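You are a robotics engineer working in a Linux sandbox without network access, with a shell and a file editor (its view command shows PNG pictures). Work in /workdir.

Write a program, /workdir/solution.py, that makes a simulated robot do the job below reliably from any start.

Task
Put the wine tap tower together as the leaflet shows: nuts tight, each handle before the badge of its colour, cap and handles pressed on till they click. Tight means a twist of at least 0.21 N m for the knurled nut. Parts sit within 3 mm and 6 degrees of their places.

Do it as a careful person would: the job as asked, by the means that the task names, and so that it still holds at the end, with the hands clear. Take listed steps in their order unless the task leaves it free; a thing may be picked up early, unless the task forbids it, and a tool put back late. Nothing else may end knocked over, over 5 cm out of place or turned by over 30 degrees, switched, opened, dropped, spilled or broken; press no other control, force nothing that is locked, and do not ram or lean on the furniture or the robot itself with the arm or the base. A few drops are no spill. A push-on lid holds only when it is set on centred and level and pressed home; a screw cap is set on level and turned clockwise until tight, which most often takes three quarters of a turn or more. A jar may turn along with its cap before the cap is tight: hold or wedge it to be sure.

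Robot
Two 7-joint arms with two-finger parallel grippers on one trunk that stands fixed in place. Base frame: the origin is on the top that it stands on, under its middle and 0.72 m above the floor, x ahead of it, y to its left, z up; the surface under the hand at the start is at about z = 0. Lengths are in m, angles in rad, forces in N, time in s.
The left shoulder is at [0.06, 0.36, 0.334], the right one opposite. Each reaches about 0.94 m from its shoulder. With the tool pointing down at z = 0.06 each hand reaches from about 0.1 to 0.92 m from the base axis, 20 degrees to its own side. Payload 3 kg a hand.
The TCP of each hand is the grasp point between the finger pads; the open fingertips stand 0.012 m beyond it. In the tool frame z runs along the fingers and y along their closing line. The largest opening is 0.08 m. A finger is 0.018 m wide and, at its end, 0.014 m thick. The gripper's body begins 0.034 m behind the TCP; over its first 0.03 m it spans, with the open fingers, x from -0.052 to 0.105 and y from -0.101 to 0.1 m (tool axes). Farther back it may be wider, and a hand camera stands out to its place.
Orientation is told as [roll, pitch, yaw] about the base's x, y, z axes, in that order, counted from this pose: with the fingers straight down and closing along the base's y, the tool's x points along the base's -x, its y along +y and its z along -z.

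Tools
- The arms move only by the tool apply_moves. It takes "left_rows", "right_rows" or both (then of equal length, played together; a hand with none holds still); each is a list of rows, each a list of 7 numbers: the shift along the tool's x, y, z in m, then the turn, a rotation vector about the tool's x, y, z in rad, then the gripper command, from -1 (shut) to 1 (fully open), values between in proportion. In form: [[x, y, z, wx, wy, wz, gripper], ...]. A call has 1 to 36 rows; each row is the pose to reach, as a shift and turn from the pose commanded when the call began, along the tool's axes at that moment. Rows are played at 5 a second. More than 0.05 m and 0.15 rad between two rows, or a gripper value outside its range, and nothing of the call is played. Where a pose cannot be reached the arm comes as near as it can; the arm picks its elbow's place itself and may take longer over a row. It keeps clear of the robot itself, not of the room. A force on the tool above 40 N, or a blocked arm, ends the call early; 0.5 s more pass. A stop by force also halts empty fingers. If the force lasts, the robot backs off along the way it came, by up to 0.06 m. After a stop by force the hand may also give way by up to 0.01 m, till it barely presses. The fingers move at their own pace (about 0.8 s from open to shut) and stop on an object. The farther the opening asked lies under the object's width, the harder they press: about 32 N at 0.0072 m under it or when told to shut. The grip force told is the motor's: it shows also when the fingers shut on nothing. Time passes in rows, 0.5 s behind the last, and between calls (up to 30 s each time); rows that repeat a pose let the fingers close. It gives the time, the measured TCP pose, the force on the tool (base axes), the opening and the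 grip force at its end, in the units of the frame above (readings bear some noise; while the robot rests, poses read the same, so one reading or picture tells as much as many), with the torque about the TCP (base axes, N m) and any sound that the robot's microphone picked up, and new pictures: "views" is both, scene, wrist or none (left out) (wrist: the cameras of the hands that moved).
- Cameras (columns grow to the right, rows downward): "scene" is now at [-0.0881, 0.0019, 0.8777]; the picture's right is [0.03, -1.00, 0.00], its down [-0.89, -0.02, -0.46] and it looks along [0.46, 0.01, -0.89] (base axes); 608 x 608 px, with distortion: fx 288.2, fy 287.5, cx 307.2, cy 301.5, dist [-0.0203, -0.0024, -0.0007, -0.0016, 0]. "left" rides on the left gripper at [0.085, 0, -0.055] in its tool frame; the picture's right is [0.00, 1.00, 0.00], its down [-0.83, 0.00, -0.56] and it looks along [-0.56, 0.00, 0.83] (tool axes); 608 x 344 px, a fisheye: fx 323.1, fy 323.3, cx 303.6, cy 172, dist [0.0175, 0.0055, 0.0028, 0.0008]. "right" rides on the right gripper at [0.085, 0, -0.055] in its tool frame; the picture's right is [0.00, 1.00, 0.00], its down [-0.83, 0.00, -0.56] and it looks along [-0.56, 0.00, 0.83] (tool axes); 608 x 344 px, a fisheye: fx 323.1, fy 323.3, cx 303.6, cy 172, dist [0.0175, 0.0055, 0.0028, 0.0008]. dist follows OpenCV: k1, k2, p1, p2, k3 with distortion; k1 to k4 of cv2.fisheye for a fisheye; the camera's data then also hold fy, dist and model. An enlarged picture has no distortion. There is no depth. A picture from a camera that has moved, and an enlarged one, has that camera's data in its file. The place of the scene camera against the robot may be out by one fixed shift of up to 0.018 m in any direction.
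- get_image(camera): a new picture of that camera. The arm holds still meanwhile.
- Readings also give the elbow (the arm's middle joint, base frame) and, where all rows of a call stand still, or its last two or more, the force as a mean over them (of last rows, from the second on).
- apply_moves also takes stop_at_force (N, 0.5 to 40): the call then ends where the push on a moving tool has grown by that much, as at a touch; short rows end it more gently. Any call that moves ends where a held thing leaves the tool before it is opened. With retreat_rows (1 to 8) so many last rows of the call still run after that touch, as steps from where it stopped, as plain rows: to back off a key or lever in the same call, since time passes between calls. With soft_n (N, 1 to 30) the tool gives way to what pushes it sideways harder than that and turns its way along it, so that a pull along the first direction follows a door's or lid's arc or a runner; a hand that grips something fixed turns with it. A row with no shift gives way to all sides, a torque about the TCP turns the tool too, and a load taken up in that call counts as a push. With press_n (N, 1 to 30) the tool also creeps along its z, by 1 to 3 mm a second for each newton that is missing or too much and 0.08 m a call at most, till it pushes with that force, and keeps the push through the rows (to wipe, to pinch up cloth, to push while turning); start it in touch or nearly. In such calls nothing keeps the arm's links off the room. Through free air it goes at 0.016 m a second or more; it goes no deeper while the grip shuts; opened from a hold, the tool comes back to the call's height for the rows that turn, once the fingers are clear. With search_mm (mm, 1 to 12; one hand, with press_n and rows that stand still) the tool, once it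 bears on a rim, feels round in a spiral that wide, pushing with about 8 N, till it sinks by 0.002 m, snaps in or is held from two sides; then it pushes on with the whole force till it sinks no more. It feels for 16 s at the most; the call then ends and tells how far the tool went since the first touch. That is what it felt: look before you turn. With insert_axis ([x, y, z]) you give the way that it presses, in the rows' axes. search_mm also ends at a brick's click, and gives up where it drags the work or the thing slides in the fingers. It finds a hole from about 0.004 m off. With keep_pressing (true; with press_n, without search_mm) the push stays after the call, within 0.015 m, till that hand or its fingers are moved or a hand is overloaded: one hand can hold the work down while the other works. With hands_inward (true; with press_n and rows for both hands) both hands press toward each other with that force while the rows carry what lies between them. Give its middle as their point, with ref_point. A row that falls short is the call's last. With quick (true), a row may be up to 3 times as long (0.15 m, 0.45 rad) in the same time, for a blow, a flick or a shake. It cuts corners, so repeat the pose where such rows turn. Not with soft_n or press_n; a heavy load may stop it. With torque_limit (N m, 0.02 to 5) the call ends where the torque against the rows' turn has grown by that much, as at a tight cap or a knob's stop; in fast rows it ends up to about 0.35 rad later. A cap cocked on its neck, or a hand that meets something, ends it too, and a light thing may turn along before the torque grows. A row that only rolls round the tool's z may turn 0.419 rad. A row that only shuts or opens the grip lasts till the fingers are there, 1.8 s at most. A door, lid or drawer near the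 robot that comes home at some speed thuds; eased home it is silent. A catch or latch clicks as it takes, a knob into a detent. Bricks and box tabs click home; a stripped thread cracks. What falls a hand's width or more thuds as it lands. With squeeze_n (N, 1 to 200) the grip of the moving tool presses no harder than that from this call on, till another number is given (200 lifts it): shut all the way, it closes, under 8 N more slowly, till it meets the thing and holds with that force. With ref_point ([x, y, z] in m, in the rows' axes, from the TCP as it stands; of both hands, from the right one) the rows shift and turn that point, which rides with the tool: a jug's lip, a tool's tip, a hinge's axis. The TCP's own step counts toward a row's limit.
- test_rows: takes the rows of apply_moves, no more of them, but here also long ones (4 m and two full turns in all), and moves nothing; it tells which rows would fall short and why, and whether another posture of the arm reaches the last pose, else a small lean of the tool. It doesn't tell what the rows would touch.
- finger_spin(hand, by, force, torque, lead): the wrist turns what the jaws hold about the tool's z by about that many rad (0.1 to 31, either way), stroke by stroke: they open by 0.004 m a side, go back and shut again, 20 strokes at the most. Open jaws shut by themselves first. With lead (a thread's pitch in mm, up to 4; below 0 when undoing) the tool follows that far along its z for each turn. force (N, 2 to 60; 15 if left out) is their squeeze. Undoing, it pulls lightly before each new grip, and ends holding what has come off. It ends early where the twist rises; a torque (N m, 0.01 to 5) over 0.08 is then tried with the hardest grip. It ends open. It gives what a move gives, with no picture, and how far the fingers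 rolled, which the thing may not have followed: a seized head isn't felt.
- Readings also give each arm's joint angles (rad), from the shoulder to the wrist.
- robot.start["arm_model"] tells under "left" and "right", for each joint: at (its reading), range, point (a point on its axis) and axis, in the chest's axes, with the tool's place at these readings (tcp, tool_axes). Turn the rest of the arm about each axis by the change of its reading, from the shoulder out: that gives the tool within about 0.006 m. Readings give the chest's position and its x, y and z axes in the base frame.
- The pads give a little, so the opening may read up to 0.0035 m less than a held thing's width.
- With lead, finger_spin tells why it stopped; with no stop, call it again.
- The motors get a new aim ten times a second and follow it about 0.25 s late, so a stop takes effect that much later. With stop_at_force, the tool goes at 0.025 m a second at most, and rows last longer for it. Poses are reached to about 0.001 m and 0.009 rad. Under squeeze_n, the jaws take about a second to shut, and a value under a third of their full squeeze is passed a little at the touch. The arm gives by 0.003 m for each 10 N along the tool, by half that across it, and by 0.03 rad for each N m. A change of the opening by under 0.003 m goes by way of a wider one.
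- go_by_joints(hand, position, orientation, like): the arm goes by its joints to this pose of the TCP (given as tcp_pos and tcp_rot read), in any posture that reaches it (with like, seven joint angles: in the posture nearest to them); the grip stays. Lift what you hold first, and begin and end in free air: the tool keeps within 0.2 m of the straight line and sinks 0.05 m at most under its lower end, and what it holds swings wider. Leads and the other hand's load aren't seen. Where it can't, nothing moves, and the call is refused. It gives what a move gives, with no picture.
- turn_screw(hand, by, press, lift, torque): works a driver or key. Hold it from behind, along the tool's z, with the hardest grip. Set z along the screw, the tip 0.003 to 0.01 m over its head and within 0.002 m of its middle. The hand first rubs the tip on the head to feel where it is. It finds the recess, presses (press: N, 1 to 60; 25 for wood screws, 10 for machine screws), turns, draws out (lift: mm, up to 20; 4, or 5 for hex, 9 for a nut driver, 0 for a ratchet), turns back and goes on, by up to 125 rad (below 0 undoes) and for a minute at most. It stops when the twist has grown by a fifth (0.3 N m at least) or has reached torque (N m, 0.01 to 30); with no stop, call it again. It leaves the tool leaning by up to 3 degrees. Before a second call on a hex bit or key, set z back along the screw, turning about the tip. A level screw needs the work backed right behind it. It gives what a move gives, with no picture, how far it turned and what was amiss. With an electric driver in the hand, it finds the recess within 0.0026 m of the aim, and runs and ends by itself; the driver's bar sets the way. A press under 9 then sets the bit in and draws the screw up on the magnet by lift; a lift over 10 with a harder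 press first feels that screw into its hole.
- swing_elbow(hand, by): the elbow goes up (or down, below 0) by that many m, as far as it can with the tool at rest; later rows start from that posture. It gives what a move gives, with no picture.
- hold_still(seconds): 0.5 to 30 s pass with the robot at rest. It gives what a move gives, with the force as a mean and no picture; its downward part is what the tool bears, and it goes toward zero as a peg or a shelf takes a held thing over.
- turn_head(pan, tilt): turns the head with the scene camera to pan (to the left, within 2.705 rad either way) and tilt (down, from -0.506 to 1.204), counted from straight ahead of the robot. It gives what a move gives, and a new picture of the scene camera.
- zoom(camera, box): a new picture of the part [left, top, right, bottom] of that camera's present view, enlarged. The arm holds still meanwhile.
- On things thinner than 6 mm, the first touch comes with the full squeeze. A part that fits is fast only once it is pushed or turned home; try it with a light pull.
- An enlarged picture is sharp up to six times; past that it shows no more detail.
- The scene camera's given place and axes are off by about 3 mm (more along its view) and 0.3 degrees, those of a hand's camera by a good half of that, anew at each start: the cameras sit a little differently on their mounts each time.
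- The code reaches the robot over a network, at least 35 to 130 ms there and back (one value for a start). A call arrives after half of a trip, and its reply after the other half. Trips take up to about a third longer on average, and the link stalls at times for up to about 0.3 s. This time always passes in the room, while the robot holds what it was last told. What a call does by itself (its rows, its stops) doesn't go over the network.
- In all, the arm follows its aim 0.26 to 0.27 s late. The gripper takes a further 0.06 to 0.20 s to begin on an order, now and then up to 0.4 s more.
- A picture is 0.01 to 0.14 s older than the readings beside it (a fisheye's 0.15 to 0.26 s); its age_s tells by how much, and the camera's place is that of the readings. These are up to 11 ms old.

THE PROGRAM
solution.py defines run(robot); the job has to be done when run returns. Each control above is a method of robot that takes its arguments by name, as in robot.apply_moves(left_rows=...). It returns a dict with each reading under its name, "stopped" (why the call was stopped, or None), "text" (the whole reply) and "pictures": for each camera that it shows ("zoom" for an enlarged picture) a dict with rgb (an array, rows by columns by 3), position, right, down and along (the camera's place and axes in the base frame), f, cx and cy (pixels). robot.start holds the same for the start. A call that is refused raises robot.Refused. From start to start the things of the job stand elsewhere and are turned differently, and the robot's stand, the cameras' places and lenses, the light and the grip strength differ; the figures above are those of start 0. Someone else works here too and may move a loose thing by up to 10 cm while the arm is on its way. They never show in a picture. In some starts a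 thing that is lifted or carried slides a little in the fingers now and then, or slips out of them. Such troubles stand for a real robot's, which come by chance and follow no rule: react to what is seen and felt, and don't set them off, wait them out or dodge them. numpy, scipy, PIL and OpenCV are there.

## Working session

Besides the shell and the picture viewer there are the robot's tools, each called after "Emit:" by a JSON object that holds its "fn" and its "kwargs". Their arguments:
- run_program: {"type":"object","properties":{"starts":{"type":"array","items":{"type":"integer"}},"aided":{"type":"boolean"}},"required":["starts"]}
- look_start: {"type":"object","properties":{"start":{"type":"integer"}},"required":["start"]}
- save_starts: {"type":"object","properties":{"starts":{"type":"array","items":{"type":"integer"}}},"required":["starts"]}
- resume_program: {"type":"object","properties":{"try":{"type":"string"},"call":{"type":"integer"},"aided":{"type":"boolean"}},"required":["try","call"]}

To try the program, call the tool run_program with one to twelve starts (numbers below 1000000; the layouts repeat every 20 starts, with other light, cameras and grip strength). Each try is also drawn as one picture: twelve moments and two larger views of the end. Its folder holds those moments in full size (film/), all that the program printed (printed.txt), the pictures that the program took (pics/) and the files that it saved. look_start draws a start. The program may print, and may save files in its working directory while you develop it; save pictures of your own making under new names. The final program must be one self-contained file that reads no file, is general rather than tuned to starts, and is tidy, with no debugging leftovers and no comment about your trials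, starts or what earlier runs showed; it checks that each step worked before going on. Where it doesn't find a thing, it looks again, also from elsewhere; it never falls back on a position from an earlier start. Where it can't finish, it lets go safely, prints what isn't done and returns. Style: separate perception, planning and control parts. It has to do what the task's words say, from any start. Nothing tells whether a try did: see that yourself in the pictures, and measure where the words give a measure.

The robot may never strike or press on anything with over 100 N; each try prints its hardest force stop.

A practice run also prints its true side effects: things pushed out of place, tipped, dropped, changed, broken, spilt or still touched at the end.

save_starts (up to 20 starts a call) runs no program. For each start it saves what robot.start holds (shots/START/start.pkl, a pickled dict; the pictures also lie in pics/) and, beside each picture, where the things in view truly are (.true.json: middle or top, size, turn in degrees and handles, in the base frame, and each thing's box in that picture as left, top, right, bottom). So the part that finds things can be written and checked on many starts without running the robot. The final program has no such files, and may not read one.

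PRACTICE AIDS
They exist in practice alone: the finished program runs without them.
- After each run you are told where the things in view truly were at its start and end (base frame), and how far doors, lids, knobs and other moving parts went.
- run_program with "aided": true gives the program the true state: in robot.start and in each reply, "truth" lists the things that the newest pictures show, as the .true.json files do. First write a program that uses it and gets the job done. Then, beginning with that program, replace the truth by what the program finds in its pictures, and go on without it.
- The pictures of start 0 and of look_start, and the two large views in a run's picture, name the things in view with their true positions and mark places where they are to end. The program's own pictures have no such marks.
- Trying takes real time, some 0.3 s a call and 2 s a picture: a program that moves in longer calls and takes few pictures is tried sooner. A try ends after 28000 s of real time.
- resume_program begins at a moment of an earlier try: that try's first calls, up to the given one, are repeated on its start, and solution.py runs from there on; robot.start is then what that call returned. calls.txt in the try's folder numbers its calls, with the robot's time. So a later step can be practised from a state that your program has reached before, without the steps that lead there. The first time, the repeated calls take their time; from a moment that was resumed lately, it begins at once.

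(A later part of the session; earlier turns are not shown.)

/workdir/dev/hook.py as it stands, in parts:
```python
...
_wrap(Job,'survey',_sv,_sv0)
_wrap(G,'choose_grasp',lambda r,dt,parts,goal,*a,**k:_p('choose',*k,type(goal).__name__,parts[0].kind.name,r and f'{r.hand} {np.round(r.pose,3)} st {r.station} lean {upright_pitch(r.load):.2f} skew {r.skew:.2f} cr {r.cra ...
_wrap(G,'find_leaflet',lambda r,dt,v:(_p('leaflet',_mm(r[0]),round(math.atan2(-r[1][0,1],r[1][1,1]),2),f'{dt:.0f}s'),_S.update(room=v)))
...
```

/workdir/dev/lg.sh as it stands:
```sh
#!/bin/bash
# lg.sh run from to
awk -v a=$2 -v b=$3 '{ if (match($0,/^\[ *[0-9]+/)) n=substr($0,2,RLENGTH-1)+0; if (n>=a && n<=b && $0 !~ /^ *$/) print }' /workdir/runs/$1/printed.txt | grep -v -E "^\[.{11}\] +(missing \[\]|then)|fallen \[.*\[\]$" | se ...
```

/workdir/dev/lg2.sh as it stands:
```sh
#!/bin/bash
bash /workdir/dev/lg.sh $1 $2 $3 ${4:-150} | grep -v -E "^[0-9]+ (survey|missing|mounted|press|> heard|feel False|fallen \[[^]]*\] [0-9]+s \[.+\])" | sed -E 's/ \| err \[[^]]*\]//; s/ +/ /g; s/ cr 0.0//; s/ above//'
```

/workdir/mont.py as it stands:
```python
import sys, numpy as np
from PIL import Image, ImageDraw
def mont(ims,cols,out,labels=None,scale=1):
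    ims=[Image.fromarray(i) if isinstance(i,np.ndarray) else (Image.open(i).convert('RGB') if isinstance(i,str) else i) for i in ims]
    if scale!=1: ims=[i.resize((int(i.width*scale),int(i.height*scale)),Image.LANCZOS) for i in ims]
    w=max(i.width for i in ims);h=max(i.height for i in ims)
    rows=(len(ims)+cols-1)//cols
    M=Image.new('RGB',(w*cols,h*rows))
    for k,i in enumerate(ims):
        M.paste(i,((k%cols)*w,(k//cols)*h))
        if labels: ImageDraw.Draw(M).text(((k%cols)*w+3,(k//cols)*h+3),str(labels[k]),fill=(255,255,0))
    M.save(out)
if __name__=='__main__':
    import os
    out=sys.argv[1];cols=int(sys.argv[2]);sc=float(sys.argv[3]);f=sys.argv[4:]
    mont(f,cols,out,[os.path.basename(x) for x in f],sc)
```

```bash
cd /workdir; sed -i 's/parts\[0\]\.kind\.name,r and f/parts and parts[0].kind.name,r and f/' dev/hook.py; bash dev/lg2.sh 035_start1 540 600 190; echo ------; bash dev/lg2.sh 035_start4 535 570 190; echo ------; bash dev/lg2.sh 035_start13 590 650 190
```

```text
546 FORCED lever [0.35 0.44 0.18]
 the lever slipped out of the fingers
563 reach_any left False 3 0.0s [0.224 0.429 0.332 0. 0.301]
572 + lever [397.4 402.1 7.7] tilt 89.4 sc 0.84 tt 90
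572 choose Seat lever None 0.2s
572 choose Siding lever left [ 0.403 0.408 0.013 0.262 -0.05 ] st 0.038 lean -1.61 skew 0.50 cost 2.46 2.2s
 the lever is moved to a free place first
578 again lever [397.3 402.7 6.8] tilt 88.9 sc 0.81 tt 90 moved [-0.1 0.6 -0.8]
580 feel True tcp [403.4 408.8 13.0] foot None F [0.5 0.6 1.1] w 0.031
582 reach_any left False 0 0.0s []
 there is no way to bring the lever over its place
582 RESULT FAIL lever 0 forced Trouble('there is no way to bring the lever over its place')
583 feel True tcp [402.1 408.0 19.7] foot [365.3 398.0 13.1] F [1.2 0.9 -0.7] w 0.0074
587 END cpu 610
------
551 + lever [418.6 336.1 6.8] tilt 93.7 sc 0.86 tt 95
551 choose Seat lever None 0.2s
551 choose Siding lever left [ 0.424 0.342 0.013 0.28 -0.05 ] st 0.038 lean -1.70 skew 0.50 cost 2.47 2.6s
 the lever is moved to a free place first
558 again lever [418.7 336.2 6.1] tilt 94.0 sc 0.78 tt 95 moved [0.1 0.1 -0.7]
562 feel True tcp [424.9 342.2 12.9] foot None F [-0.2 -0.9 0.1] w 0.0308
564 reach_any left False 0 0.0s []
 there is no way to bring the lever over its place
564 RESULT FAIL lever 0 forced Trouble('there is no way to bring the lever over its place')
565 feel True tcp [424.0 342.3 12.7] foot [387.4 331.3 8.5] F [-0.3 -0.3 1.2] w 0.0075
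------
591 FORCED red handle [ 0.34 -0.18 0.31]
 the red handle slipped out of the fingers
622 + red handle [336.3 -113.2 52.3] tilt 0.0 sc 0.88 tt 0
622 choose Seat red handle None 0.3s
622 choose Siding red handle None 0.4s
622 choose thorough Siding red handle left [ 0.335 -0.114 0.079 0.884 -0.8 ] st 0.065 lean -0.80 skew 0.00 slanting cost 2.50 48.7s
 the red handle is moved to a free place first
630 again red handle [336.0 -114.5 53.5] tilt 0.0 sc 0.82 tt 0 moved [-0.3 -1.3 1.2]
643 reach_any left False 2 16.3s [ 0.515 -0.289 0.055 -2.8 0.75 ]
 there is no way to bring the red handle over its place
643 RESULT FAIL handle 3 forced Trouble('there is no way to bring the red handle over its place')
644 feel True tcp [316.9 -137.9 83.1] foot [317.6 -136.5 16.5] F [0.4 0.3 0.2] w 0.0238
648 END cpu 563
```

```bash
cd /workdir; bash dev/lg2.sh 035_start19 415 460 230; echo ------; bash dev/lg2.sh 035_start4 690 730 230; echo ------; bash dev/lg2.sh 035_start7 620 670 230; cat dev/hard.py | head -40; cat dev/kv.py
```

```text
421 choose Seat lever right [ 0.573 -0.246 0.015 0.797 0.55 ] st 0.048 lean -1.10 skew 0.00 cost 3.45 1.2s
428 again lever [559.2 -260.0 5.9] tilt 93.7 sc 0.87 tt 95 moved [0.2 -0.1 -0.2]
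438 inhand lever [334.7 95.1 261.6] tilt 0.1 sc 0.80 tt 1 d [0.2 0.6 0.3]
447 feel True tcp [327.5 86.2 249.9] foot [335.0 94.4 201.4] F [-0.3 -0.5 -0.3] w 0.0071
452 RESULT ok lever 1 forced 241
452 reach_any right False 3 0.4s [ 0.48 -0.36 0.794 0. -0.7 ]
452 RESULT FAIL handle 1 forced Trouble('there is no free way for the right hand')
452 reach_any right False 3 0.3s [ 0.48 -0.36 0.794 0. -0.7 ]
 there is no free way for the right hand
452 reach_any right False 3 0.4s [ 0.48 -0.36 0.794 0. -0.7 ]
452 RESULT FAIL lever 2 Trouble('there is no free way for the right hand')
452 reach_any right False 3 0.3s [ 0.48 -0.36 0.794 0. -0.7 ]
 there is no free way for the right hand
452 END cpu 439
------
691 FORCED yellow handle [ 0.34 -0.13 0.31]
 the yellow handle slipped out of the fingers
713 + yellow handle [291.9 78.5 28.3] tilt 91.5 sc 0.75 tt 86
713 choose Seat yellow handle None 0.2s
713 choose Siding yellow handle None 0.6s
713 choose thorough Siding yellow handle None 3.4s
713 drag yellow handle right [ 0.257 0.033 0.054 -0.628 -0.7 ] op 0.080 by [-24.7 -24.7] cost 1.62 85.8s
 the yellow handle is moved to a free place first
719 reach_any right True 2 11.8s [ 0.257 0.033 0.059 -0.628 -0.7 ]
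721 reach_any right False 3 20.2s [ 0.48 -0.36 0.794 0. -0.7 ]
 there is no free way for the right hand
721 reach_any right False 3 20.6s [ 0.48 -0.36 0.794 0. -0.7 ]
 there is no free way for the right hand
721 reach_any right False 3 20.2s [ 0.48 -0.36 0.794 0. -0.7 ]
 there is no free way for the right hand
721 reach_any right False 3 18.2s [ 0.48 -0.36 0.794 0. -0.7 ]
 there is no free way for the right hand
721 reach_any right False 3 17.5s [ 0.48 -0.36 0.794 0. -0.7 ]
 there is no free way for the right hand
721 reach_any right False 3 20.4s [ 0.48 -0.36 0.794 0. -0.7 ]
 there is no free way for the right hand
721 reach_any right False 3 20.9s [ 0.48 -0.36 0.794 0. -0.7 ]
 there is no free way for the right hand
721 RESULT FAIL handle 1 forced Hopeless('the yellow handle could not be put on')
721 reach_any right False 3 20.2s [ 0.48 -0.36 0.794 0. -0.7 ]
 there is no free way for the right hand
721 END cpu 773
------
620 again nut [266.3 -180.4 19.2] tilt 0.0 sc 0.79 tt 0 moved [0.2 -0.2 0.8]
628 FORCED nut [ 0.27 -0.18 0.07]
 the nut slipped out of the fingers
645 + nut [275.8 -143.6 16.3] tilt 148.6 sc 0.76 tt 141
645 choose Seat nut None 0.3s
645 choose Siding nut right [ 0.276 -0.144 0.018 -1.463 0.05 ] st 0.011 lean 2.65 skew 0.07 cost 6.05 21.9s
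 the nut is moved to a free place first
650 reach_any right True 3 9.4s [ 0.276 -0.144 0.059 -1.463 0.05 ]
653 again nut [275.3 -142.9 19.6] tilt 138.6 sc 0.85 tt 141 moved [-0.5 0.7 3.3]
659 feel True tcp [274.9 -142.6 28.0] foot None F [0.6 -0.4 -0.3] w 0.0407
 the fingers met something on their way round the nut
660 reach_any right False 3 17.4s [ 0.48 -0.36 0.794 0. -0.7 ]
 there is no free way for the right hand
660 reach_any right False 3 16.7s [ 0.48 -0.36 0.794 0. -0.7 ]
 there is no free way for the right hand
660 reach_any right False 3 18.1s [ 0.48 -0.36 0.794 0. -0.7 ]
 there is no free way for the right hand
660 reach_any right False 3 17.6s [ 0.48 -0.36 0.794 0. -0.7 ]
 there is no free way for the right hand
660 reach_any right False 3 17.5s [ 0.48 -0.36 0.794 0. -0.7 ]
 there is no free way for the right hand
660 reach_any right False 3 16.0s [ 0.48 -0.36 0.794 0. -0.7 ]
 there is no free way for the right hand
660 reach_any right False 3 15.0s [ 0.48 -0.36 0.794 0. -0.7 ]
 there is no free way for the right hand
660 RESULT FAIL nut 0 forced Hopeless('the nut could not be put on')
660 reach_any right False 3 16.9s [ 0.48 -0.36 0.794 0. -0.7 ]
 there is no free way for the right hand
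660 END cpu 736
import sys; ids=sys.argv[1:]; sys.argv=['x','lib']
exec(open('/workdir/dev/plan.py').read())
CASES=[(0,197,LEVER,2),(1,174,WASHER,2),(1,370,LEVER,1),(2,457,HANDLES['yellow'],1),(2,508,LEVER,3),(3,118,CAP,0),(3,438,HANDLES['pink'],2),(4,179,WASHER,2),(4,264,NUT,2),(4,311,LEVER,0),(4,449,HANDLES['yellow'],1),(5,120,CAP,0),(1,468,WASHER,0)]
def case(i):
    n,call,kind,tap=CASES[i]
    w=World(RE,np.array([-0.088,0,0.878])); w.set_tower(TOWER); w.set_leaflet(*LF[n])
    first=next(x for x in S if x['id'].split('.')[0]==str(n))['before']
    cap=Body(CAP,np.array([0.402,-0.25,0.009]),sunk=CAP.sunk,score=1)
    w.loose=[true_body(t) for t in first if kind_of(t['name'])]+[cap]; w.add_holders(TOWER)
    fs=[f for f in sorted(glob.glob(f'/workdir/runs/034_start{n}/k*surveyF*.pkl')) if call-40<int(os.path.basename(f)[1:5])<=call]
    found=[b for f in fs for b in kl(f)[1] if b.kind is kind and (kind is CAP or not any(o.kind is kind and np.linalg.norm(o.middle-b.middle)<0.004 for o in w.loose))]
    part=max(found,key=lambda b:b.score); part.sunk=0
    w.loose=[b for b in w.loose if not (b.kind is CAP or b.kind is kind and kind.count==1)]+[part]
    seat=seat_for(w,kind,tap)
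    if kind is not CAP: w.mounted=w.mounted[:1]+[Body(LEVER,TOWER.taps[tap].foot+LEVER.seat*UP)]*(kind is not LEVER)
    return w,part,seat
def work2(i):
    w,part,seat=case(i); t=time.process_time()
    g=choose_grasp([part],seat,w,ARMS,[]); how='direct'
    if g is None:
        sd=Siding(w.free_places(part.middle)); g=clearing_move(part,w,ARMS,[],0); how='NONE' if g is None else 'drag' if isinstance(g,Drag) else 'aside' if g.part is part else 'neighbour '+g.part.kind.name
        if isinstance(g,Grasp): how+=f' unrest {sd.unrest(g.load,sd.best_pitch(g.load)):.2f}'
    return i,CASES[i][:2],part.kind.name[-6:],how,np.round(part.middle,3),round(math.degrees(part.tilt)),round(math.degrees(math.atan2(part.axis[1],part.axis[0]))),show(g),round(time.process_time()-t)
if ids!=['lib']:
    with Pool(2) as P:
        for o in P.imap(work2,[int(i) for i in ids] or range(len(CASES))): print(*o,flush=True)
import sys,pickle,glob,time
sys.path.insert(0,'/workdir')
exec(''.join(open(f).read() for f in sorted(glob.glob('/workdir/src/[a-e]_*.py'))))
from mont import mont
np.set_printoptions(precision=4,suppress=True,linewidth=200)
BYNAME={k.name:k for k in (*KINDS,TAP,COLUMN)}
NOSCREEN=[]
def unflat(x):
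    if isinstance(x,tuple) and x and isinstance(x[0],str):
        if x[0]=='B': return Body(BYNAME[x[1]],x[2],x[3],x[4],x[5])
        if x[0]=='V':
            _,png,f,c,eye,axes,pos,ax,w=x
            v=View(dict(rgb=cv2.imdecode(png,1),f=f,cx=c[0],cy=c[1],position=eye,right=axes[:,0],down=axes[:,1],along=axes[:,2]),np.zeros(6),[behind_fingers(pos,ax,w)])
            v.hand=(pos,ax,w); return v
    if isinstance(x,list): return [unflat(y) for y in x]
    return x
def kl(f): return [unflat(x) for x in pickle.load(open(f,'rb'))]
def ld(d,n,err=np.zeros(6)):
    p=pickle.load(open(f'{d}/{n}.pkl','rb')); v=View(p,err,NOSCREEN); v.st=p['st']; return v
def draw(v,bodies,im=None,label=True):
    im=v.rgb.copy() if im is None else im
    for b in bodies:
        if b is None: continue
        pts,n=v.outline(b)
        for u in v.pixel(pts): cv2.circle(im,tuple(int(round(x*8)) for x in u),6,(0,255,255),-1,cv2.LINE_AA,3)
        u=v.pixel(b.middle)
        if label: cv2.putText(im,f'{b.kind.name[:6]} {b.score:.2f}',(int(u[0])-25,int(u[1])-18),0,0.45,(255,60,255),1,cv2.LINE_AA)
    return im
def sheet(ims,cols,out='/tmp/m.png',scale=1):
    ims=[cv2.resize(i,None,fx=scale,fy=scale,interpolation=cv2.INTER_AREA) if scale!=1 else i for i in ims]
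    h,w=max(i.shape[0] for i in ims),max(i.shape[1] for i in ims)
    S=np.zeros((h*math.ceil(len(ims)/cols),w*cols,3),np.uint8)
    for k,i in enumerate(ims): S[k//cols*h:k//cols*h+i.shape[0],k%cols*w:k%cols*w+i.shape[1]]=i
    cv2.imwrite(out,S[...,::-1])
def mm(v): return np.round(np.asarray(v)*1000,1).tolist()
DIRS=sorted(glob.glob('/workdir/runs/020_*'))
```

```bash
cd /workdir; bash dev/lg2.sh 035_start12 195 700 170 | head -120
```

```text
200 again lever [562.9 -257.4 6.8] tilt 88.0 sc 0.87 tt 90 moved [-0.5 -0.4 0.4]
215 inhand lever [334.9 182.5 260.2] tilt 0.1 sc 0.77 tt 3 d [0.8 0.2 -1.3]
219 feel True tcp [328.9 174.4 222.5] foot [334.6 182.6 181.4] F [-0.4 -0.9 0.1] w 0.0071
223 RESULT ok lever 0 forced 220
227 choose Seat washer left [0.265 0.396 0.032 0.4 0.5 ] st 0.004 lean 0.50 skew 0.00 cost 1.32 4.2s
233 again washer [264.1 396.0 20.7] tilt 0.0 sc 0.96 tt 0 moved [0.4 0.3 0.5]
239 FORCED washer [0.33 0.18 0.33]
 the washer slipped out of the fingers
270 choose Seat washer left [0.308 0.303 0.023 0.4 0.3 ] st 0.004 lean 0.30 skew 0.00 cost 1.50 2.9s
277 again washer [307.3 302.7 12.6] tilt 0.0 sc 0.97 tt 0 moved [0.0 0.3 0.3]
280 barred left [0.308 0.303 0.25 0.398 0.3 ] [-0.52 -0.84 0.66 2.86 0.56 1.37 0.06] from [0.308 0.303 0.059 0.398 0.3 ] [-1.35 0.11 1.46 2.99 0.09 0.4 0.4
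281 barred left [0.308 0.338 0.25 0.398 0.3 ] [-0.67 -0.87 0.69 2.86 0.55 1.4 -0.07] from [0.308 0.338 0.059 0.398 0.3 ] [-1.52 0.08 1.51 3. 0.08 0.42 0.3
281 barred left [0.308 0.338 0.21 0.398 0.3 ] [-0.69 -0.79 0.78 2.91 0.62 1.26 -0.09] from [0.308 0.338 0.059 0.398 0.3 ] [-1.52 0.08 1.51 3. 0.08 0.42 0.3
281 barred left [0.308 0.338 0.41 0.398 0.3 ] [-0.72 -0.95 0.49 2.51 0.38 1.82 -0.05] from [0.308 0.338 0.059 0.398 0.3 ] [-1.52 0.08 1.51 3. 0.08 0.42 0.3
286 inhand washer [334.2 182.3 272.5] tilt 0.2 sc 0.62 tt 0 d [0.3 0.0 -0.2]
287 feel True tcp [335.2 181.6 265.3] foot [334.6 181.6 249.7] F [0.1 -0.7 2.3] w 0.0191
290 feel True tcp [332.7 181.3 256.8] foot [332.1 181.3 241.2] F [-0.5 -0.6 -0.4] w 0.0191
294 inhand washer [333.9 182.5 272.7] tilt 0.2 sc 0.66 tt 0 d [0.0 0.3 -0.0]
301 feel True tcp [335.1 181.6 228.0] foot [334.3 181.9 212.4] F [-0.1 1.4 0.6] w 0.0191
331 choose Seat washer left [0.335 0.183 0.226 0. 0.1 ] st 0.004 lean 0.10 skew 0.00 cost 1.37 2.3s
336 again washer [334.7 182.7 216.2] tilt 0.0 sc 0.77 tt 0 moved [-0.0 0.0 -0.4]
342 inhand washer [335.1 182.4 271.5] tilt 0.2 sc 0.67 tt 1 d [0.6 0.0 -1.0]
347 feel True tcp [334.5 181.0 225.9] foot [334.9 181.1 211.2] F [-0.1 0.2 -0.2] w 0.0191
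364 choose Seat washer left [0.334 0.182 0.226 0. 0.1 ] st 0.004 lean 0.10 skew 0.00 cost 1.34 2.8s
369 again washer [334.3 181.8 216.2] tilt 0.0 sc 0.80 tt 0 moved [0.2 -0.2 0.0]
376 inhand washer [333.2 182.3 272.8] tilt 0.2 sc 0.67 tt 0 d [-0.3 0.0 0.5]
384 feel True tcp [335.2 182.5 225.6] foot [334.5 182.5 212.7] F [0.0 0.2 -0.1] w 0.019
401 choose Seat washer left [0.334 0.182 0.226 0. 0.1 ] st 0.004 lean 0.10 skew 0.00 cost 1.32 3.2s
406 again washer [333.8 181.8 216.4] tilt 0.0 sc 0.82 tt 0 moved [-0.1 0.0 0.4]
412 inhand washer [334.4 182.2 271.7] tilt 0.1 sc 0.69 tt 0 d [0.6 -0.3 -0.5]
414 feel True tcp [334.5 181.6 226.0] foot [334.5 181.4 211.9] F [-0.8 0.1 -0.3] w 0.0191
431 choose Seat washer left [0.334 0.183 0.227 0. 0.1 ] st 0.004 lean 0.10 skew 0.00 cost 1.43 3.3s
436 again washer [334.0 182.2 216.2] tilt 0.0 sc 0.80 tt 0 moved [0.2 -0.5 -0.7]
447 inhand washer [334.7 182.1 271.9] tilt 0.2 sc 0.69 tt 1 d [0.6 -0.0 0.0]
455 feel True tcp [333.2 181.5 226.1] foot [333.9 181.5 212.1] F [0.2 -0.1 0.0] w 0.0191
472 choose Seat washer left [0.335 0.183 0.226 0. 0.1 ] st 0.004 lean 0.10 skew 0.00 cost 1.51 3.1s
477 again washer [334.8 182.8 216.3] tilt 0.0 sc 0.77 tt 0 moved [-0.2 -0.3 -0.3]
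483 inhand washer [334.6 182.0 272.1] tilt 0.0 sc 0.66 tt 0 d [0.6 0.0 -0.5]
485 feel True tcp [334.0 182.2 226.8] foot [334.4 182.2 211.7] F [0.3 -0.4 0.3] w 0.019
502 choose Seat washer left [0.334 0.182 0.226 0. 0.1 ] st 0.004 lean 0.10 skew 0.00 cost 1.35 3.3s
507 again washer [334.1 182.0 216.2] tilt 0.0 sc 0.82 tt 0 moved [0.1 -0.1 -0.2]
516 inhand washer [334.4 181.7 272.2] tilt 0.0 sc 0.67 tt 0 d [0.6 0.0 0.0]
522 feel True tcp [334.6 181.5 226.0] foot [334.7 181.5 212.3] F [1.1 -0.1 1.2] w 0.0191
546 choose Seat washer left [0.335 0.183 0.226 0. 0.1 ] st 0.004 lean 0.10 skew 0.00 cost 1.36 3.5s
553 again washer [334.4 182.7 216.2] tilt 0.0 sc 0.76 tt 0 moved [-0.2 -0.1 -0.1]
559 inhand washer [333.9 182.3 272.2] tilt 0.2 sc 0.69 tt 0 d [0.0 0.3 -0.2]
561 feel True tcp [334.9 181.8 226.4] foot [334.6 182.1 211.8] F [-0.2 -0.1 0.5] w 0.0194
575 RESULT FAIL washer 0 forced Hopeless('the washer could not be put on')
578 choose Seat nut left [ 0.255 -0.236 0.031 0. -0.1 ] st 0.021 lean -0.10 skew 0.00 cost 2.13 4.7s
586 again nut [253.8 -236.1 19.3] tilt 0.0 sc 0.80 tt 0 moved [-1.8 -0.1 0.0]
591 FORCED nut [ 0.25 -0.24 0.07]
 the nut slipped out of the fingers
608 + nut [249.2 -214.1 24.6] tilt 90.4 sc 0.73 tt 90
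608 choose Seat nut None 0.3s
608 choose Siding nut left [ 0.243 -0.218 0.027 0.246 0.15 ] st 0.003 lean -1.43 skew 0.26 cost 4.40 3.3s
 the nut is moved to a free place first
616 again nut [247.3 -214.6 25.6] tilt 89.7 sc 0.67 tt 90 moved [-1.9 -0.6 0.9]
626 feel True tcp [532.7 -281.6 16.5] foot [530.8 -282.1 12.9] F [-0.6 -0.2 -0.1] w 0.0312
645 + washer [550.9 -271.1 18.5] tilt 89.1 sc 0.74 tt 0
651 choose Seat nut left [ 0.25 -0.292 0.031 -0.2 0. ] st 0.021 lean 0.00 skew 0.00 cost 2.15 3.9s
660 again nut [248.3 -292.1 19.3] tilt 0.0 sc 0.81 tt 0 moved [-1.6 -0.2 0.2]
670 inhand nut [334.7 182.4 279.0] tilt 0.1 sc 0.71 tt 0 d [0.6 0.3 -0.5]
676 feel True tcp [333.2 181.8 226.4] foot [334.0 182.1 203.3] F [0.9 0.4 0.5] w 0.0304
```

```bash
cd /workdir; bash dev/lg.sh 035_start12 239 331 190 | head -40; ls runs/035_start12/ | grep -E "^d02[4-9]|^d03[0-3]"
```

```text
239 FORCED washer [0.33 0.18 0.33]
  the washer slipped out of the fingers
245 mounted washer [333.5 182.3 205.8] tilt 0.0 sc 0.53 | err [-2.5 3.3 -35.2] tt 44 d [-0.7 0.1 -2.2]
248 mounted washer [333.6 182.4 205.4] tilt 0.1 sc 0.57 | err [-2.4 3.4 -35.6] tt 44 d [-0.6 0.2 -2.6]
251 mounted washer [333.6 181.6 205.1] tilt 0.1 sc 0.48 | err [-2.4 2.6 -35.9] tt 44 d [-0.6 -0.6 -2.9]
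254 mounted washer [333.5 182.8 204.8] tilt 0.1 sc 0.56 | err [-2.5 3.8 -36.2] tt 44 d [-0.7 0.6 -3.2]
257 survey [([487.6 247.9] 0.08) ([265.5 399.4] 0.07)]
270 missing ['washer'] 17s
270 choose Seat washer left [0.308 0.303 0.023 0.4   0.3  ] st 0.004 lean 0.30 skew 0.00 cr 0.0 above cost 1.50 2.9s
277 again washer [307.3 302.7 12.6] tilt 0.0 sc 0.97 | err [0.3 -0.3 0.6] tt 0 moved [0.0 0.3 0.3]
280 barred left [0.308 0.303 0.25  0.398 0.3  ] [-0.52 -0.84  0.66  2.86  0.56  1.37  0.06] from [0.308 0.303 0.059 0.398 0.3  ] [-1.35  0.11  1.46  2.99  0.09  0.4   0.43]
281 barred left [0.308 0.338 0.25  0.398 0.3  ] [-0.67 -0.87  0.69  2.86  0.55  1.4  -0.07] from [0.308 0.338 0.059 0.398 0.3  ] [-1.52  0.08  1.51  3.    0.08  0.42  0.32]
281 barred left [0.308 0.338 0.21  0.398 0.3  ] [-0.69 -0.79  0.78  2.91  0.62  1.26 -0.09] from [0.308 0.338 0.059 0.398 0.3  ] [-1.52  0.08  1.51  3.    0.08  0.42  0.32]
281 barred left [0.308 0.338 0.41  0.398 0.3  ] [-0.72 -0.95  0.49  2.51  0.38  1.82 -0.05] from [0.308 0.338 0.059 0.398 0.3  ] [-1.52  0.08  1.51  3.    0.08  0.42  0.32]
286 inhand washer [334.2 182.3 272.5] tilt 0.2 sc 0.62 | err [0.2 0.3 0.5] tt 0 d [0.3 0.0 -0.2]
287 feel True tcp [335.2 181.6 265.3] foot [334.6 181.6 249.7] F [0.1 -0.7 2.3] w 0.0191
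288 press 4 {'search_mm': 3} foot [334.5 179.4 249.4] F [0.9 1.1 3.2]
289 press 4 {'search_mm': 5} foot [331.8 181.4 241.2] F [-0.8 -0.3 1.1]
290 feel True tcp [332.7 181.3 256.8] foot [332.1 181.3 241.2] F [-0.5 -0.6 -0.4] w 0.0191
294 inhand washer [333.9 182.5 272.7] tilt 0.2 sc 0.66 | err [-0.1 0.5 -0.3] tt 0 d [0.0 0.3 -0.0]
300 feel False tcp [334.4 181.8 260.9] foot [333.8 182.2 245.3] F [-0.5 -0.2 0.3] w 0.0191
301 feel True tcp [335.1 181.6 228.0] foot [334.3 181.9 212.4] F [-0.1 1.4 0.6] w 0.0191
302 press 4 {'search_mm': 3} foot [332.5 181.4 212.7] F [1.4 0.9 0.4]
306 mounted washer [333.9 182.6 217.7] tilt 0.2 sc 0.76 | err [-1.1 0.6 1.7] tt 0 d [-0.3 0.3 9.7]
309 mounted washer [334.5 182.6 216.7] tilt 0.0 sc 0.75 | err [-0.5 0.6 0.7] tt 0 d [0.3 0.3 8.7]
312 mounted washer [334.5 181.9 217.5] tilt 0.4 sc 0.81 | err [-0.5 -0.1 1.5] tt 0 d [0.3 -0.3 9.5]
315 mounted washer [334.7 182.7 216.5] tilt 0.1 sc 0.70 | err [-0.3 0.7 0.5] tt 0 d [0.5 0.5 8.5]
318 survey [([471.2 245.3] 0.09) ([307.0 303.5] 0.07)]
331 missing ['washer'] 19s
331 choose Seat washer left [0.335 0.183 0.226 0.    0.1  ] st 0.004 lean 0.10 skew 0.00 cr 0.0 above cost 1.37 2.3s
d0245_mounted.jpg
d0248_mounted.jpg
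d0251_mounted.jpg
d0254_mounted.jpg
d0270_surveyF7.jpg
d0270_surveyF8.jpg
d0277_again.jpg
d0286_inhand.jpg
d0294_inhand.jpg
d0306_mounted.jpg
d0309_mounted.jpg
d0312_mounted.jpg
d0315_mounted.jpg
d0331_surveyF10.jpg
d0331_surveyF9.jpg
d0336_again.jpg
```

```bash
cd /workdir; bash dev/lg2.sh 035_start11 380 516 170 | head -60; echo -----; bash dev/lg2.sh 035_start13 500 572 170 | head -40; echo -----;  bash dev/lg.sh 035_start17 600 660 170 | head -30
```

```text
383 inhand washer [332.7 5.5 272.8] tilt 0.2 sc 0.59 tt 0 d [-0.3 -0.6 0.3]
395 feel True tcp [334.3 7.1 216.6] foot [333.8 6.5 204.4] F [-0.5 0.0 0.3] w 0.0192
399 RESULT ok washer 2 forced 219
402 choose Seat nut left [ 0.245 -0.243 0.031 0.2 0.1 ] st 0.021 lean 0.10 skew 0.00 cost 1.84 6.2s
410 again nut [243.0 -244.1 19.1] tilt 0.0 sc 0.80 tt 0 moved [-1.3 -0.8 0.4]
421 FORCED nut [ 0.22 -0.21 0.14]
422 miss left [-12.0 3.4 -202.9] [-0.014 -0.01 ] goal [ 0.23 -0.217 0.345 0.247 0.424] rows 1 T 1.2 [0.54 0.56 0.71 2.02 0.09 0.75 1.35]
 the nut slipped out of the fingers
430 reach_any right False 3 0.0s [ 0.083 -0.163 0.322 0. 0.47 ]
430 reach_any right False 3 0.0s [ 0.122 -0.183 0.317 0. 0.59 ]
454 + nut [40.4 -239.6 9.1] tilt 180.0 sc 0.80 tt 180
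454 choose Seat nut None 1.3s
454 choose Siding nut right [ 0.041 -0.239 0.017 0.785 0.85 ] st 0.021 lean -2.29 skew 0.00 slanting cost 5.62 5.4s
 the nut is moved to a free place first
 the right arm cannot come down to the nut
469 choose Seat nut None 1.4s
469 choose Siding nut right [ 0.041 -0.239 0.017 0.785 0.85 ] st 0.021 lean -2.29 skew 0.00 slanting cost 7.62 15.2s
 the nut is moved to a free place first
 the right arm cannot come down to the nut
477 choose Seat nut None 1.3s
477 choose Siding nut right [ 0.041 -0.239 0.017 0.785 0.85 ] st 0.021 lean -2.29 skew 0.00 slanting cost 9.62 15.3s
 the nut is moved to a free place first
 the right arm cannot come down to the nut
484 choose Seat nut None 1.4s
484 choose Siding nut right [ 0.041 -0.239 0.017 0.785 0.85 ] st 0.021 lean -2.29 skew 0.00 slanting cost 11.62 15.4s
 the nut is moved to a free place first
 the right arm cannot come down to the nut
491 choose Seat nut None 1.4s
491 choose Siding nut right [ 0.041 -0.239 0.017 0.785 0.85 ] st 0.021 lean -2.29 skew 0.00 slanting cost 13.62 14.1s
 the nut is moved to a free place first
 the right arm cannot come down to the nut
498 choose Seat nut None 1.1s
498 choose Siding nut right [ 0.041 -0.239 0.017 0.785 0.85 ] st 0.021 lean -2.29 skew 0.00 slanting cost 15.62 13.9s
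 the nut is moved to a free place first
 the right arm cannot come down to the nut
505 choose Seat nut None 1.3s
505 choose Siding nut right [ 0.041 -0.239 0.017 0.785 0.85 ] st 0.021 lean -2.29 skew 0.00 slanting cost 17.62 14.3s
 the nut is moved to a free place first
 the right arm cannot come down to the nut
512 choose Seat nut None 1.1s
512 choose Siding nut right [ 0.041 -0.239 0.017 0.785 0.85 ] st 0.021 lean -2.29 skew 0.00 slanting cost 19.62 14.0s
 the nut is moved to a free place first
 the right arm cannot come down to the nut
515 RESULT FAIL nut 2 forced Hopeless('the nut could not be put on')
515 barred right [ 0.063 -0.217 0.41 0.786 0.85 ] [ 0.93 -0.84 0.13 2.6 0.3 2.2 0.26] from [ 0.063 -0.217 0.043 0.786 0.85 ] [-0.18 0.52 1.03 2.96 -0.39
515 barred right [ 0.059 -0.23 0.107 0.706 0.99 ] [-0.7 0.64 1.44 2.98 -0.36 1.17 0.7 ] from [ 0.063 -0.217 0.043 0.786 0.85 ] [-0.18 0.52 1.03 2.96 -0.39
515 barred right [ 0.059 -0.23 0.123 0.706 1.13 ] [-0.64 0.71 1.37 2.91 -0.32 1.32 0.72] from [ 0.063 -0.217 0.043 0.786 0.85 ] [-0.18 0.52 1.03 2.96 -0.39
515 barred right [ 0.067 -0.239 0.139 0.866 1.27 ] [-0.46 0.68 1.3 2.82 -0.26 1.49 0.63] from [ 0.063 -0.217 0.043 0.786 0.85 ] [-0.18 0.52 1.03 2.96 -0.39
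-----
509 FORCED washer [0.39 0.11 0.34]
510 miss left [57.7 192.1 9.7] [0.213 0.168] goal [ 0.331 -0.079 0.33 -1. 0.054] rows 1 T 1.9 [ 0.72 -0.28 -0.06 2.32 -0.04 1.32 -0.11]
 the washer slipped out of the fingers
526 reach_any left False 0 0.0s []
529 + washer [670.8 196.6 4.9] tilt 0.0 sc 1.02 tt 180
529 choose Seat washer None 0.4s
529 choose Siding washer None 0.4s
529 choose thorough Siding washer None 2.1s
529 drag washer None 1.3s
529 drag thorough washer None 5.9s
541 reach_any left False 0 0.0s []
544 + washer [670.9 196.8 6.2] tilt 0.0 sc 1.04 tt 180
547 reach_any left False 0 0.0s []
547 reach_any left False 0 0.0s []
550 choose Seat washer None 0.3s
550 choose Siding washer None 0.2s
550 choose thorough Siding washer None 2.0s
550 drag washer None 0.9s
550 drag thorough washer None 4.4s
562 reach_any left False 0 0.0s []
565 + washer [670.9 196.7 5.9] tilt 0.0 sc 1.04 tt 180
568 reach_any left False 0 0.0s []
571 choose Seat washer None 0.2s
571 choose thorough Siding washer None 2.0s
571 drag washer None 1.0s
571 drag thorough washer None 4.7s
571 choose Siding washer None 0.2s
571 RESULT FAIL washer 3 forced Hopeless('no hand can get at the washer')
-----
608 fallen ['pink handle'] 14s ['pink handle [350.3 -143.3 15.2] tilt 82.5 sc 0.60 | err [-1.7 -0.3 4.2] tt 86']
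608 + yellow handle [311.3 -202.0 51.3] tilt 0.0 sc 0.84 | err [-5.7 -5.0 2.3] tt 14
608 + pink handle [350.3 -143.3 15.2] tilt 82.5 sc 0.60 | err [-1.7 -0.3 4.2] tt 86
608 choose Seat pink handle None 0.2s
608 choose Siding pink handle None 0.7s
608 choose thorough Siding pink handle right [ 0.362 -0.143  0.029 -0.277  0.95 ] st 0.03 lean 2.38 skew 0.38 cr 1.0 slanting cost 4.79 10.7s
  the pink handle is moved to a free place first
615 again pink handle [351.3 -143.2 14.0] tilt 92.0 sc 0.73 | err [-0.7 -0.2 3.0] tt 86 moved [1.0 0.0 -1.1]
620 feel True tcp [363.7 -144.1 30.5] foot None F [0.2 -0.1 0.0] w 0.031
  the fingers met something on their way round the pink handle
626 survey [([351.3 -143.2] 0.08)]
633 + yellow handle [312.3 -202.1 54.4] tilt 0.0 sc 0.84 | err [-4.7 -5.1 5.4] tt 14
633 missing ['pink handle'] 12s
633 survey [([351.3 -143.2] 0.17)]
639 missing ['pink handle'] 20s
639 survey [([583.8 50.1] 0.17)]
646 missing ['pink handle'] 5s
646 survey [([583.7 -199.9] 0.17)]
653 missing ['pink handle'] 4s
653 survey [([583.9 300.1] 0.17)]
654 reach_any left False 0 0.0s []
654 reach_any left False 0 0.0s []
654 reach_any left False 0 0.0s []
654 reach_any left False 0 0.0s []
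654 reach_any left False 0 0.0s []
654 missing ['pink handle'] 0s
654 survey [([583.6 -429.9] 0.17)]
660 missing ['pink handle'] 5s
660 survey [([584.1 530.1] 0.17)]
```

```bash
cd /workdir; for s in 10 11 1 19 13; do echo "== $s"; grep -n -E "FORCED|RESULT" runs/035_start$s/printed.txt | sed -E 's/^[0-9]+:\[ *([0-9]+) +[0-9.]+\]/\1/' | tr '\n' ';' | sed -E 's/RESULT //g; s/ +/ /g; s/forced //g'; echo; done
```

```text
== 10
90 FORCED cap [ 0.45 -0.17 0.28];141 ok cap None 147;162 FORCED lever [0.34 0.34 0.09];207 ok lever 0 103;224 FORCED washer [0.31 0.33 0.22];331 ok washer 0 219;350 FORCED nut [ 0.32 -0.01 0.28];557 ok nut 0 543;583 ok lever 1 42;600 FORCED yellow handle [ 0.31 -0. 0.34];707 ok handle 1 239;738 ok lever 2 45;753 FORCED washer [0.33 0.41 0.19];792 ok washer 2 87;808 FORCED pink handle [ 0.34 -0.32 0.3 ];853 ok handle 2 120;
== 11
90 FORCED cap [ 0.41 -0.28 0.21];136 ok cap None 142;153 FORCED lever [0.36 0.36 0.09];281 ok lever 2 349;299 FORCED washer [0.26 0.34 0.29];399 ok washer 2 219;421 FORCED nut [ 0.22 -0.21 0.14];515 FAIL nut 2 Hopeless('the nut could not be put on');557 ok lever 0 48;575 FORCED green handle [ 0.4 -0.12 0.35];689 FAIL handle 0 Hopeless('no green handle is to be found');719 ok lever 3 44;737 FORCED washer [0.26 0.42 0.07];783 ok washer 3 105;802 FORCED red handle [ 0.32 -0.24 0.11];858 ok handle 3 120;
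== 1
114 ok cap None 83;148 ok lever 2 52;168 FORCED washer [0.25 0.32 0.07];218 ok washer 2 104;240 FORCED nut [ 0.21 -0.16 0.21];301 ok nut 2 151;319 FORCED lever [0.36 0.41 0.17];454 ok lever 1 385;474 FORCED yellow handle [ 0.33 -0.19 0.13];526 ok handle 1 118;546 FORCED lever [0.35 0.44 0.18];582 FAIL lever 0 Trouble('there is no way to bring the lever over its place');
== 19
96 FORCED cap [ 0.41 -0.27 0.26];136 ok cap None 132;155 FORCED lever [0.4 0.29 0.34];208 ok lever 3 126;220 FORCED washer [0.28 0.4 0.06];262 ok washer 3 91;283 FORCED nut [ 0.25 -0.24 0.07];338 ok nut 3 132;354 FORCED lever [0.36 0.46 0.15];452 ok lever 1 241;452 FAIL handle 1 Trouble('there is no free way for the right hand');452 FAIL lever 2 Trouble('there is no free way for the right hand');
== 13
120 ok cap None 79;155 ok lever 0 52;176 FORCED washer [0.28 0.37 0.21];269 ok washer 0 184;286 FORCED nut [ 0.24 -0.19 0.07];331 ok nut 0 112;345 FORCED lever [0.36 0.39 0.28];399 ok lever 2 128;416 FORCED pink handle [ 0.33 -0.35 0.27];456 ok handle 2 102;488 ok lever 3 49;509 FORCED washer [0.39 0.11 0.34];571 FAIL washer 3 Hopeless('no hand can get at the washer');591 FORCED red handle [ 0.34 -0.18 0.31];643 FAIL handle 3 Trouble('there is no way to bring the red handle over its place');
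```

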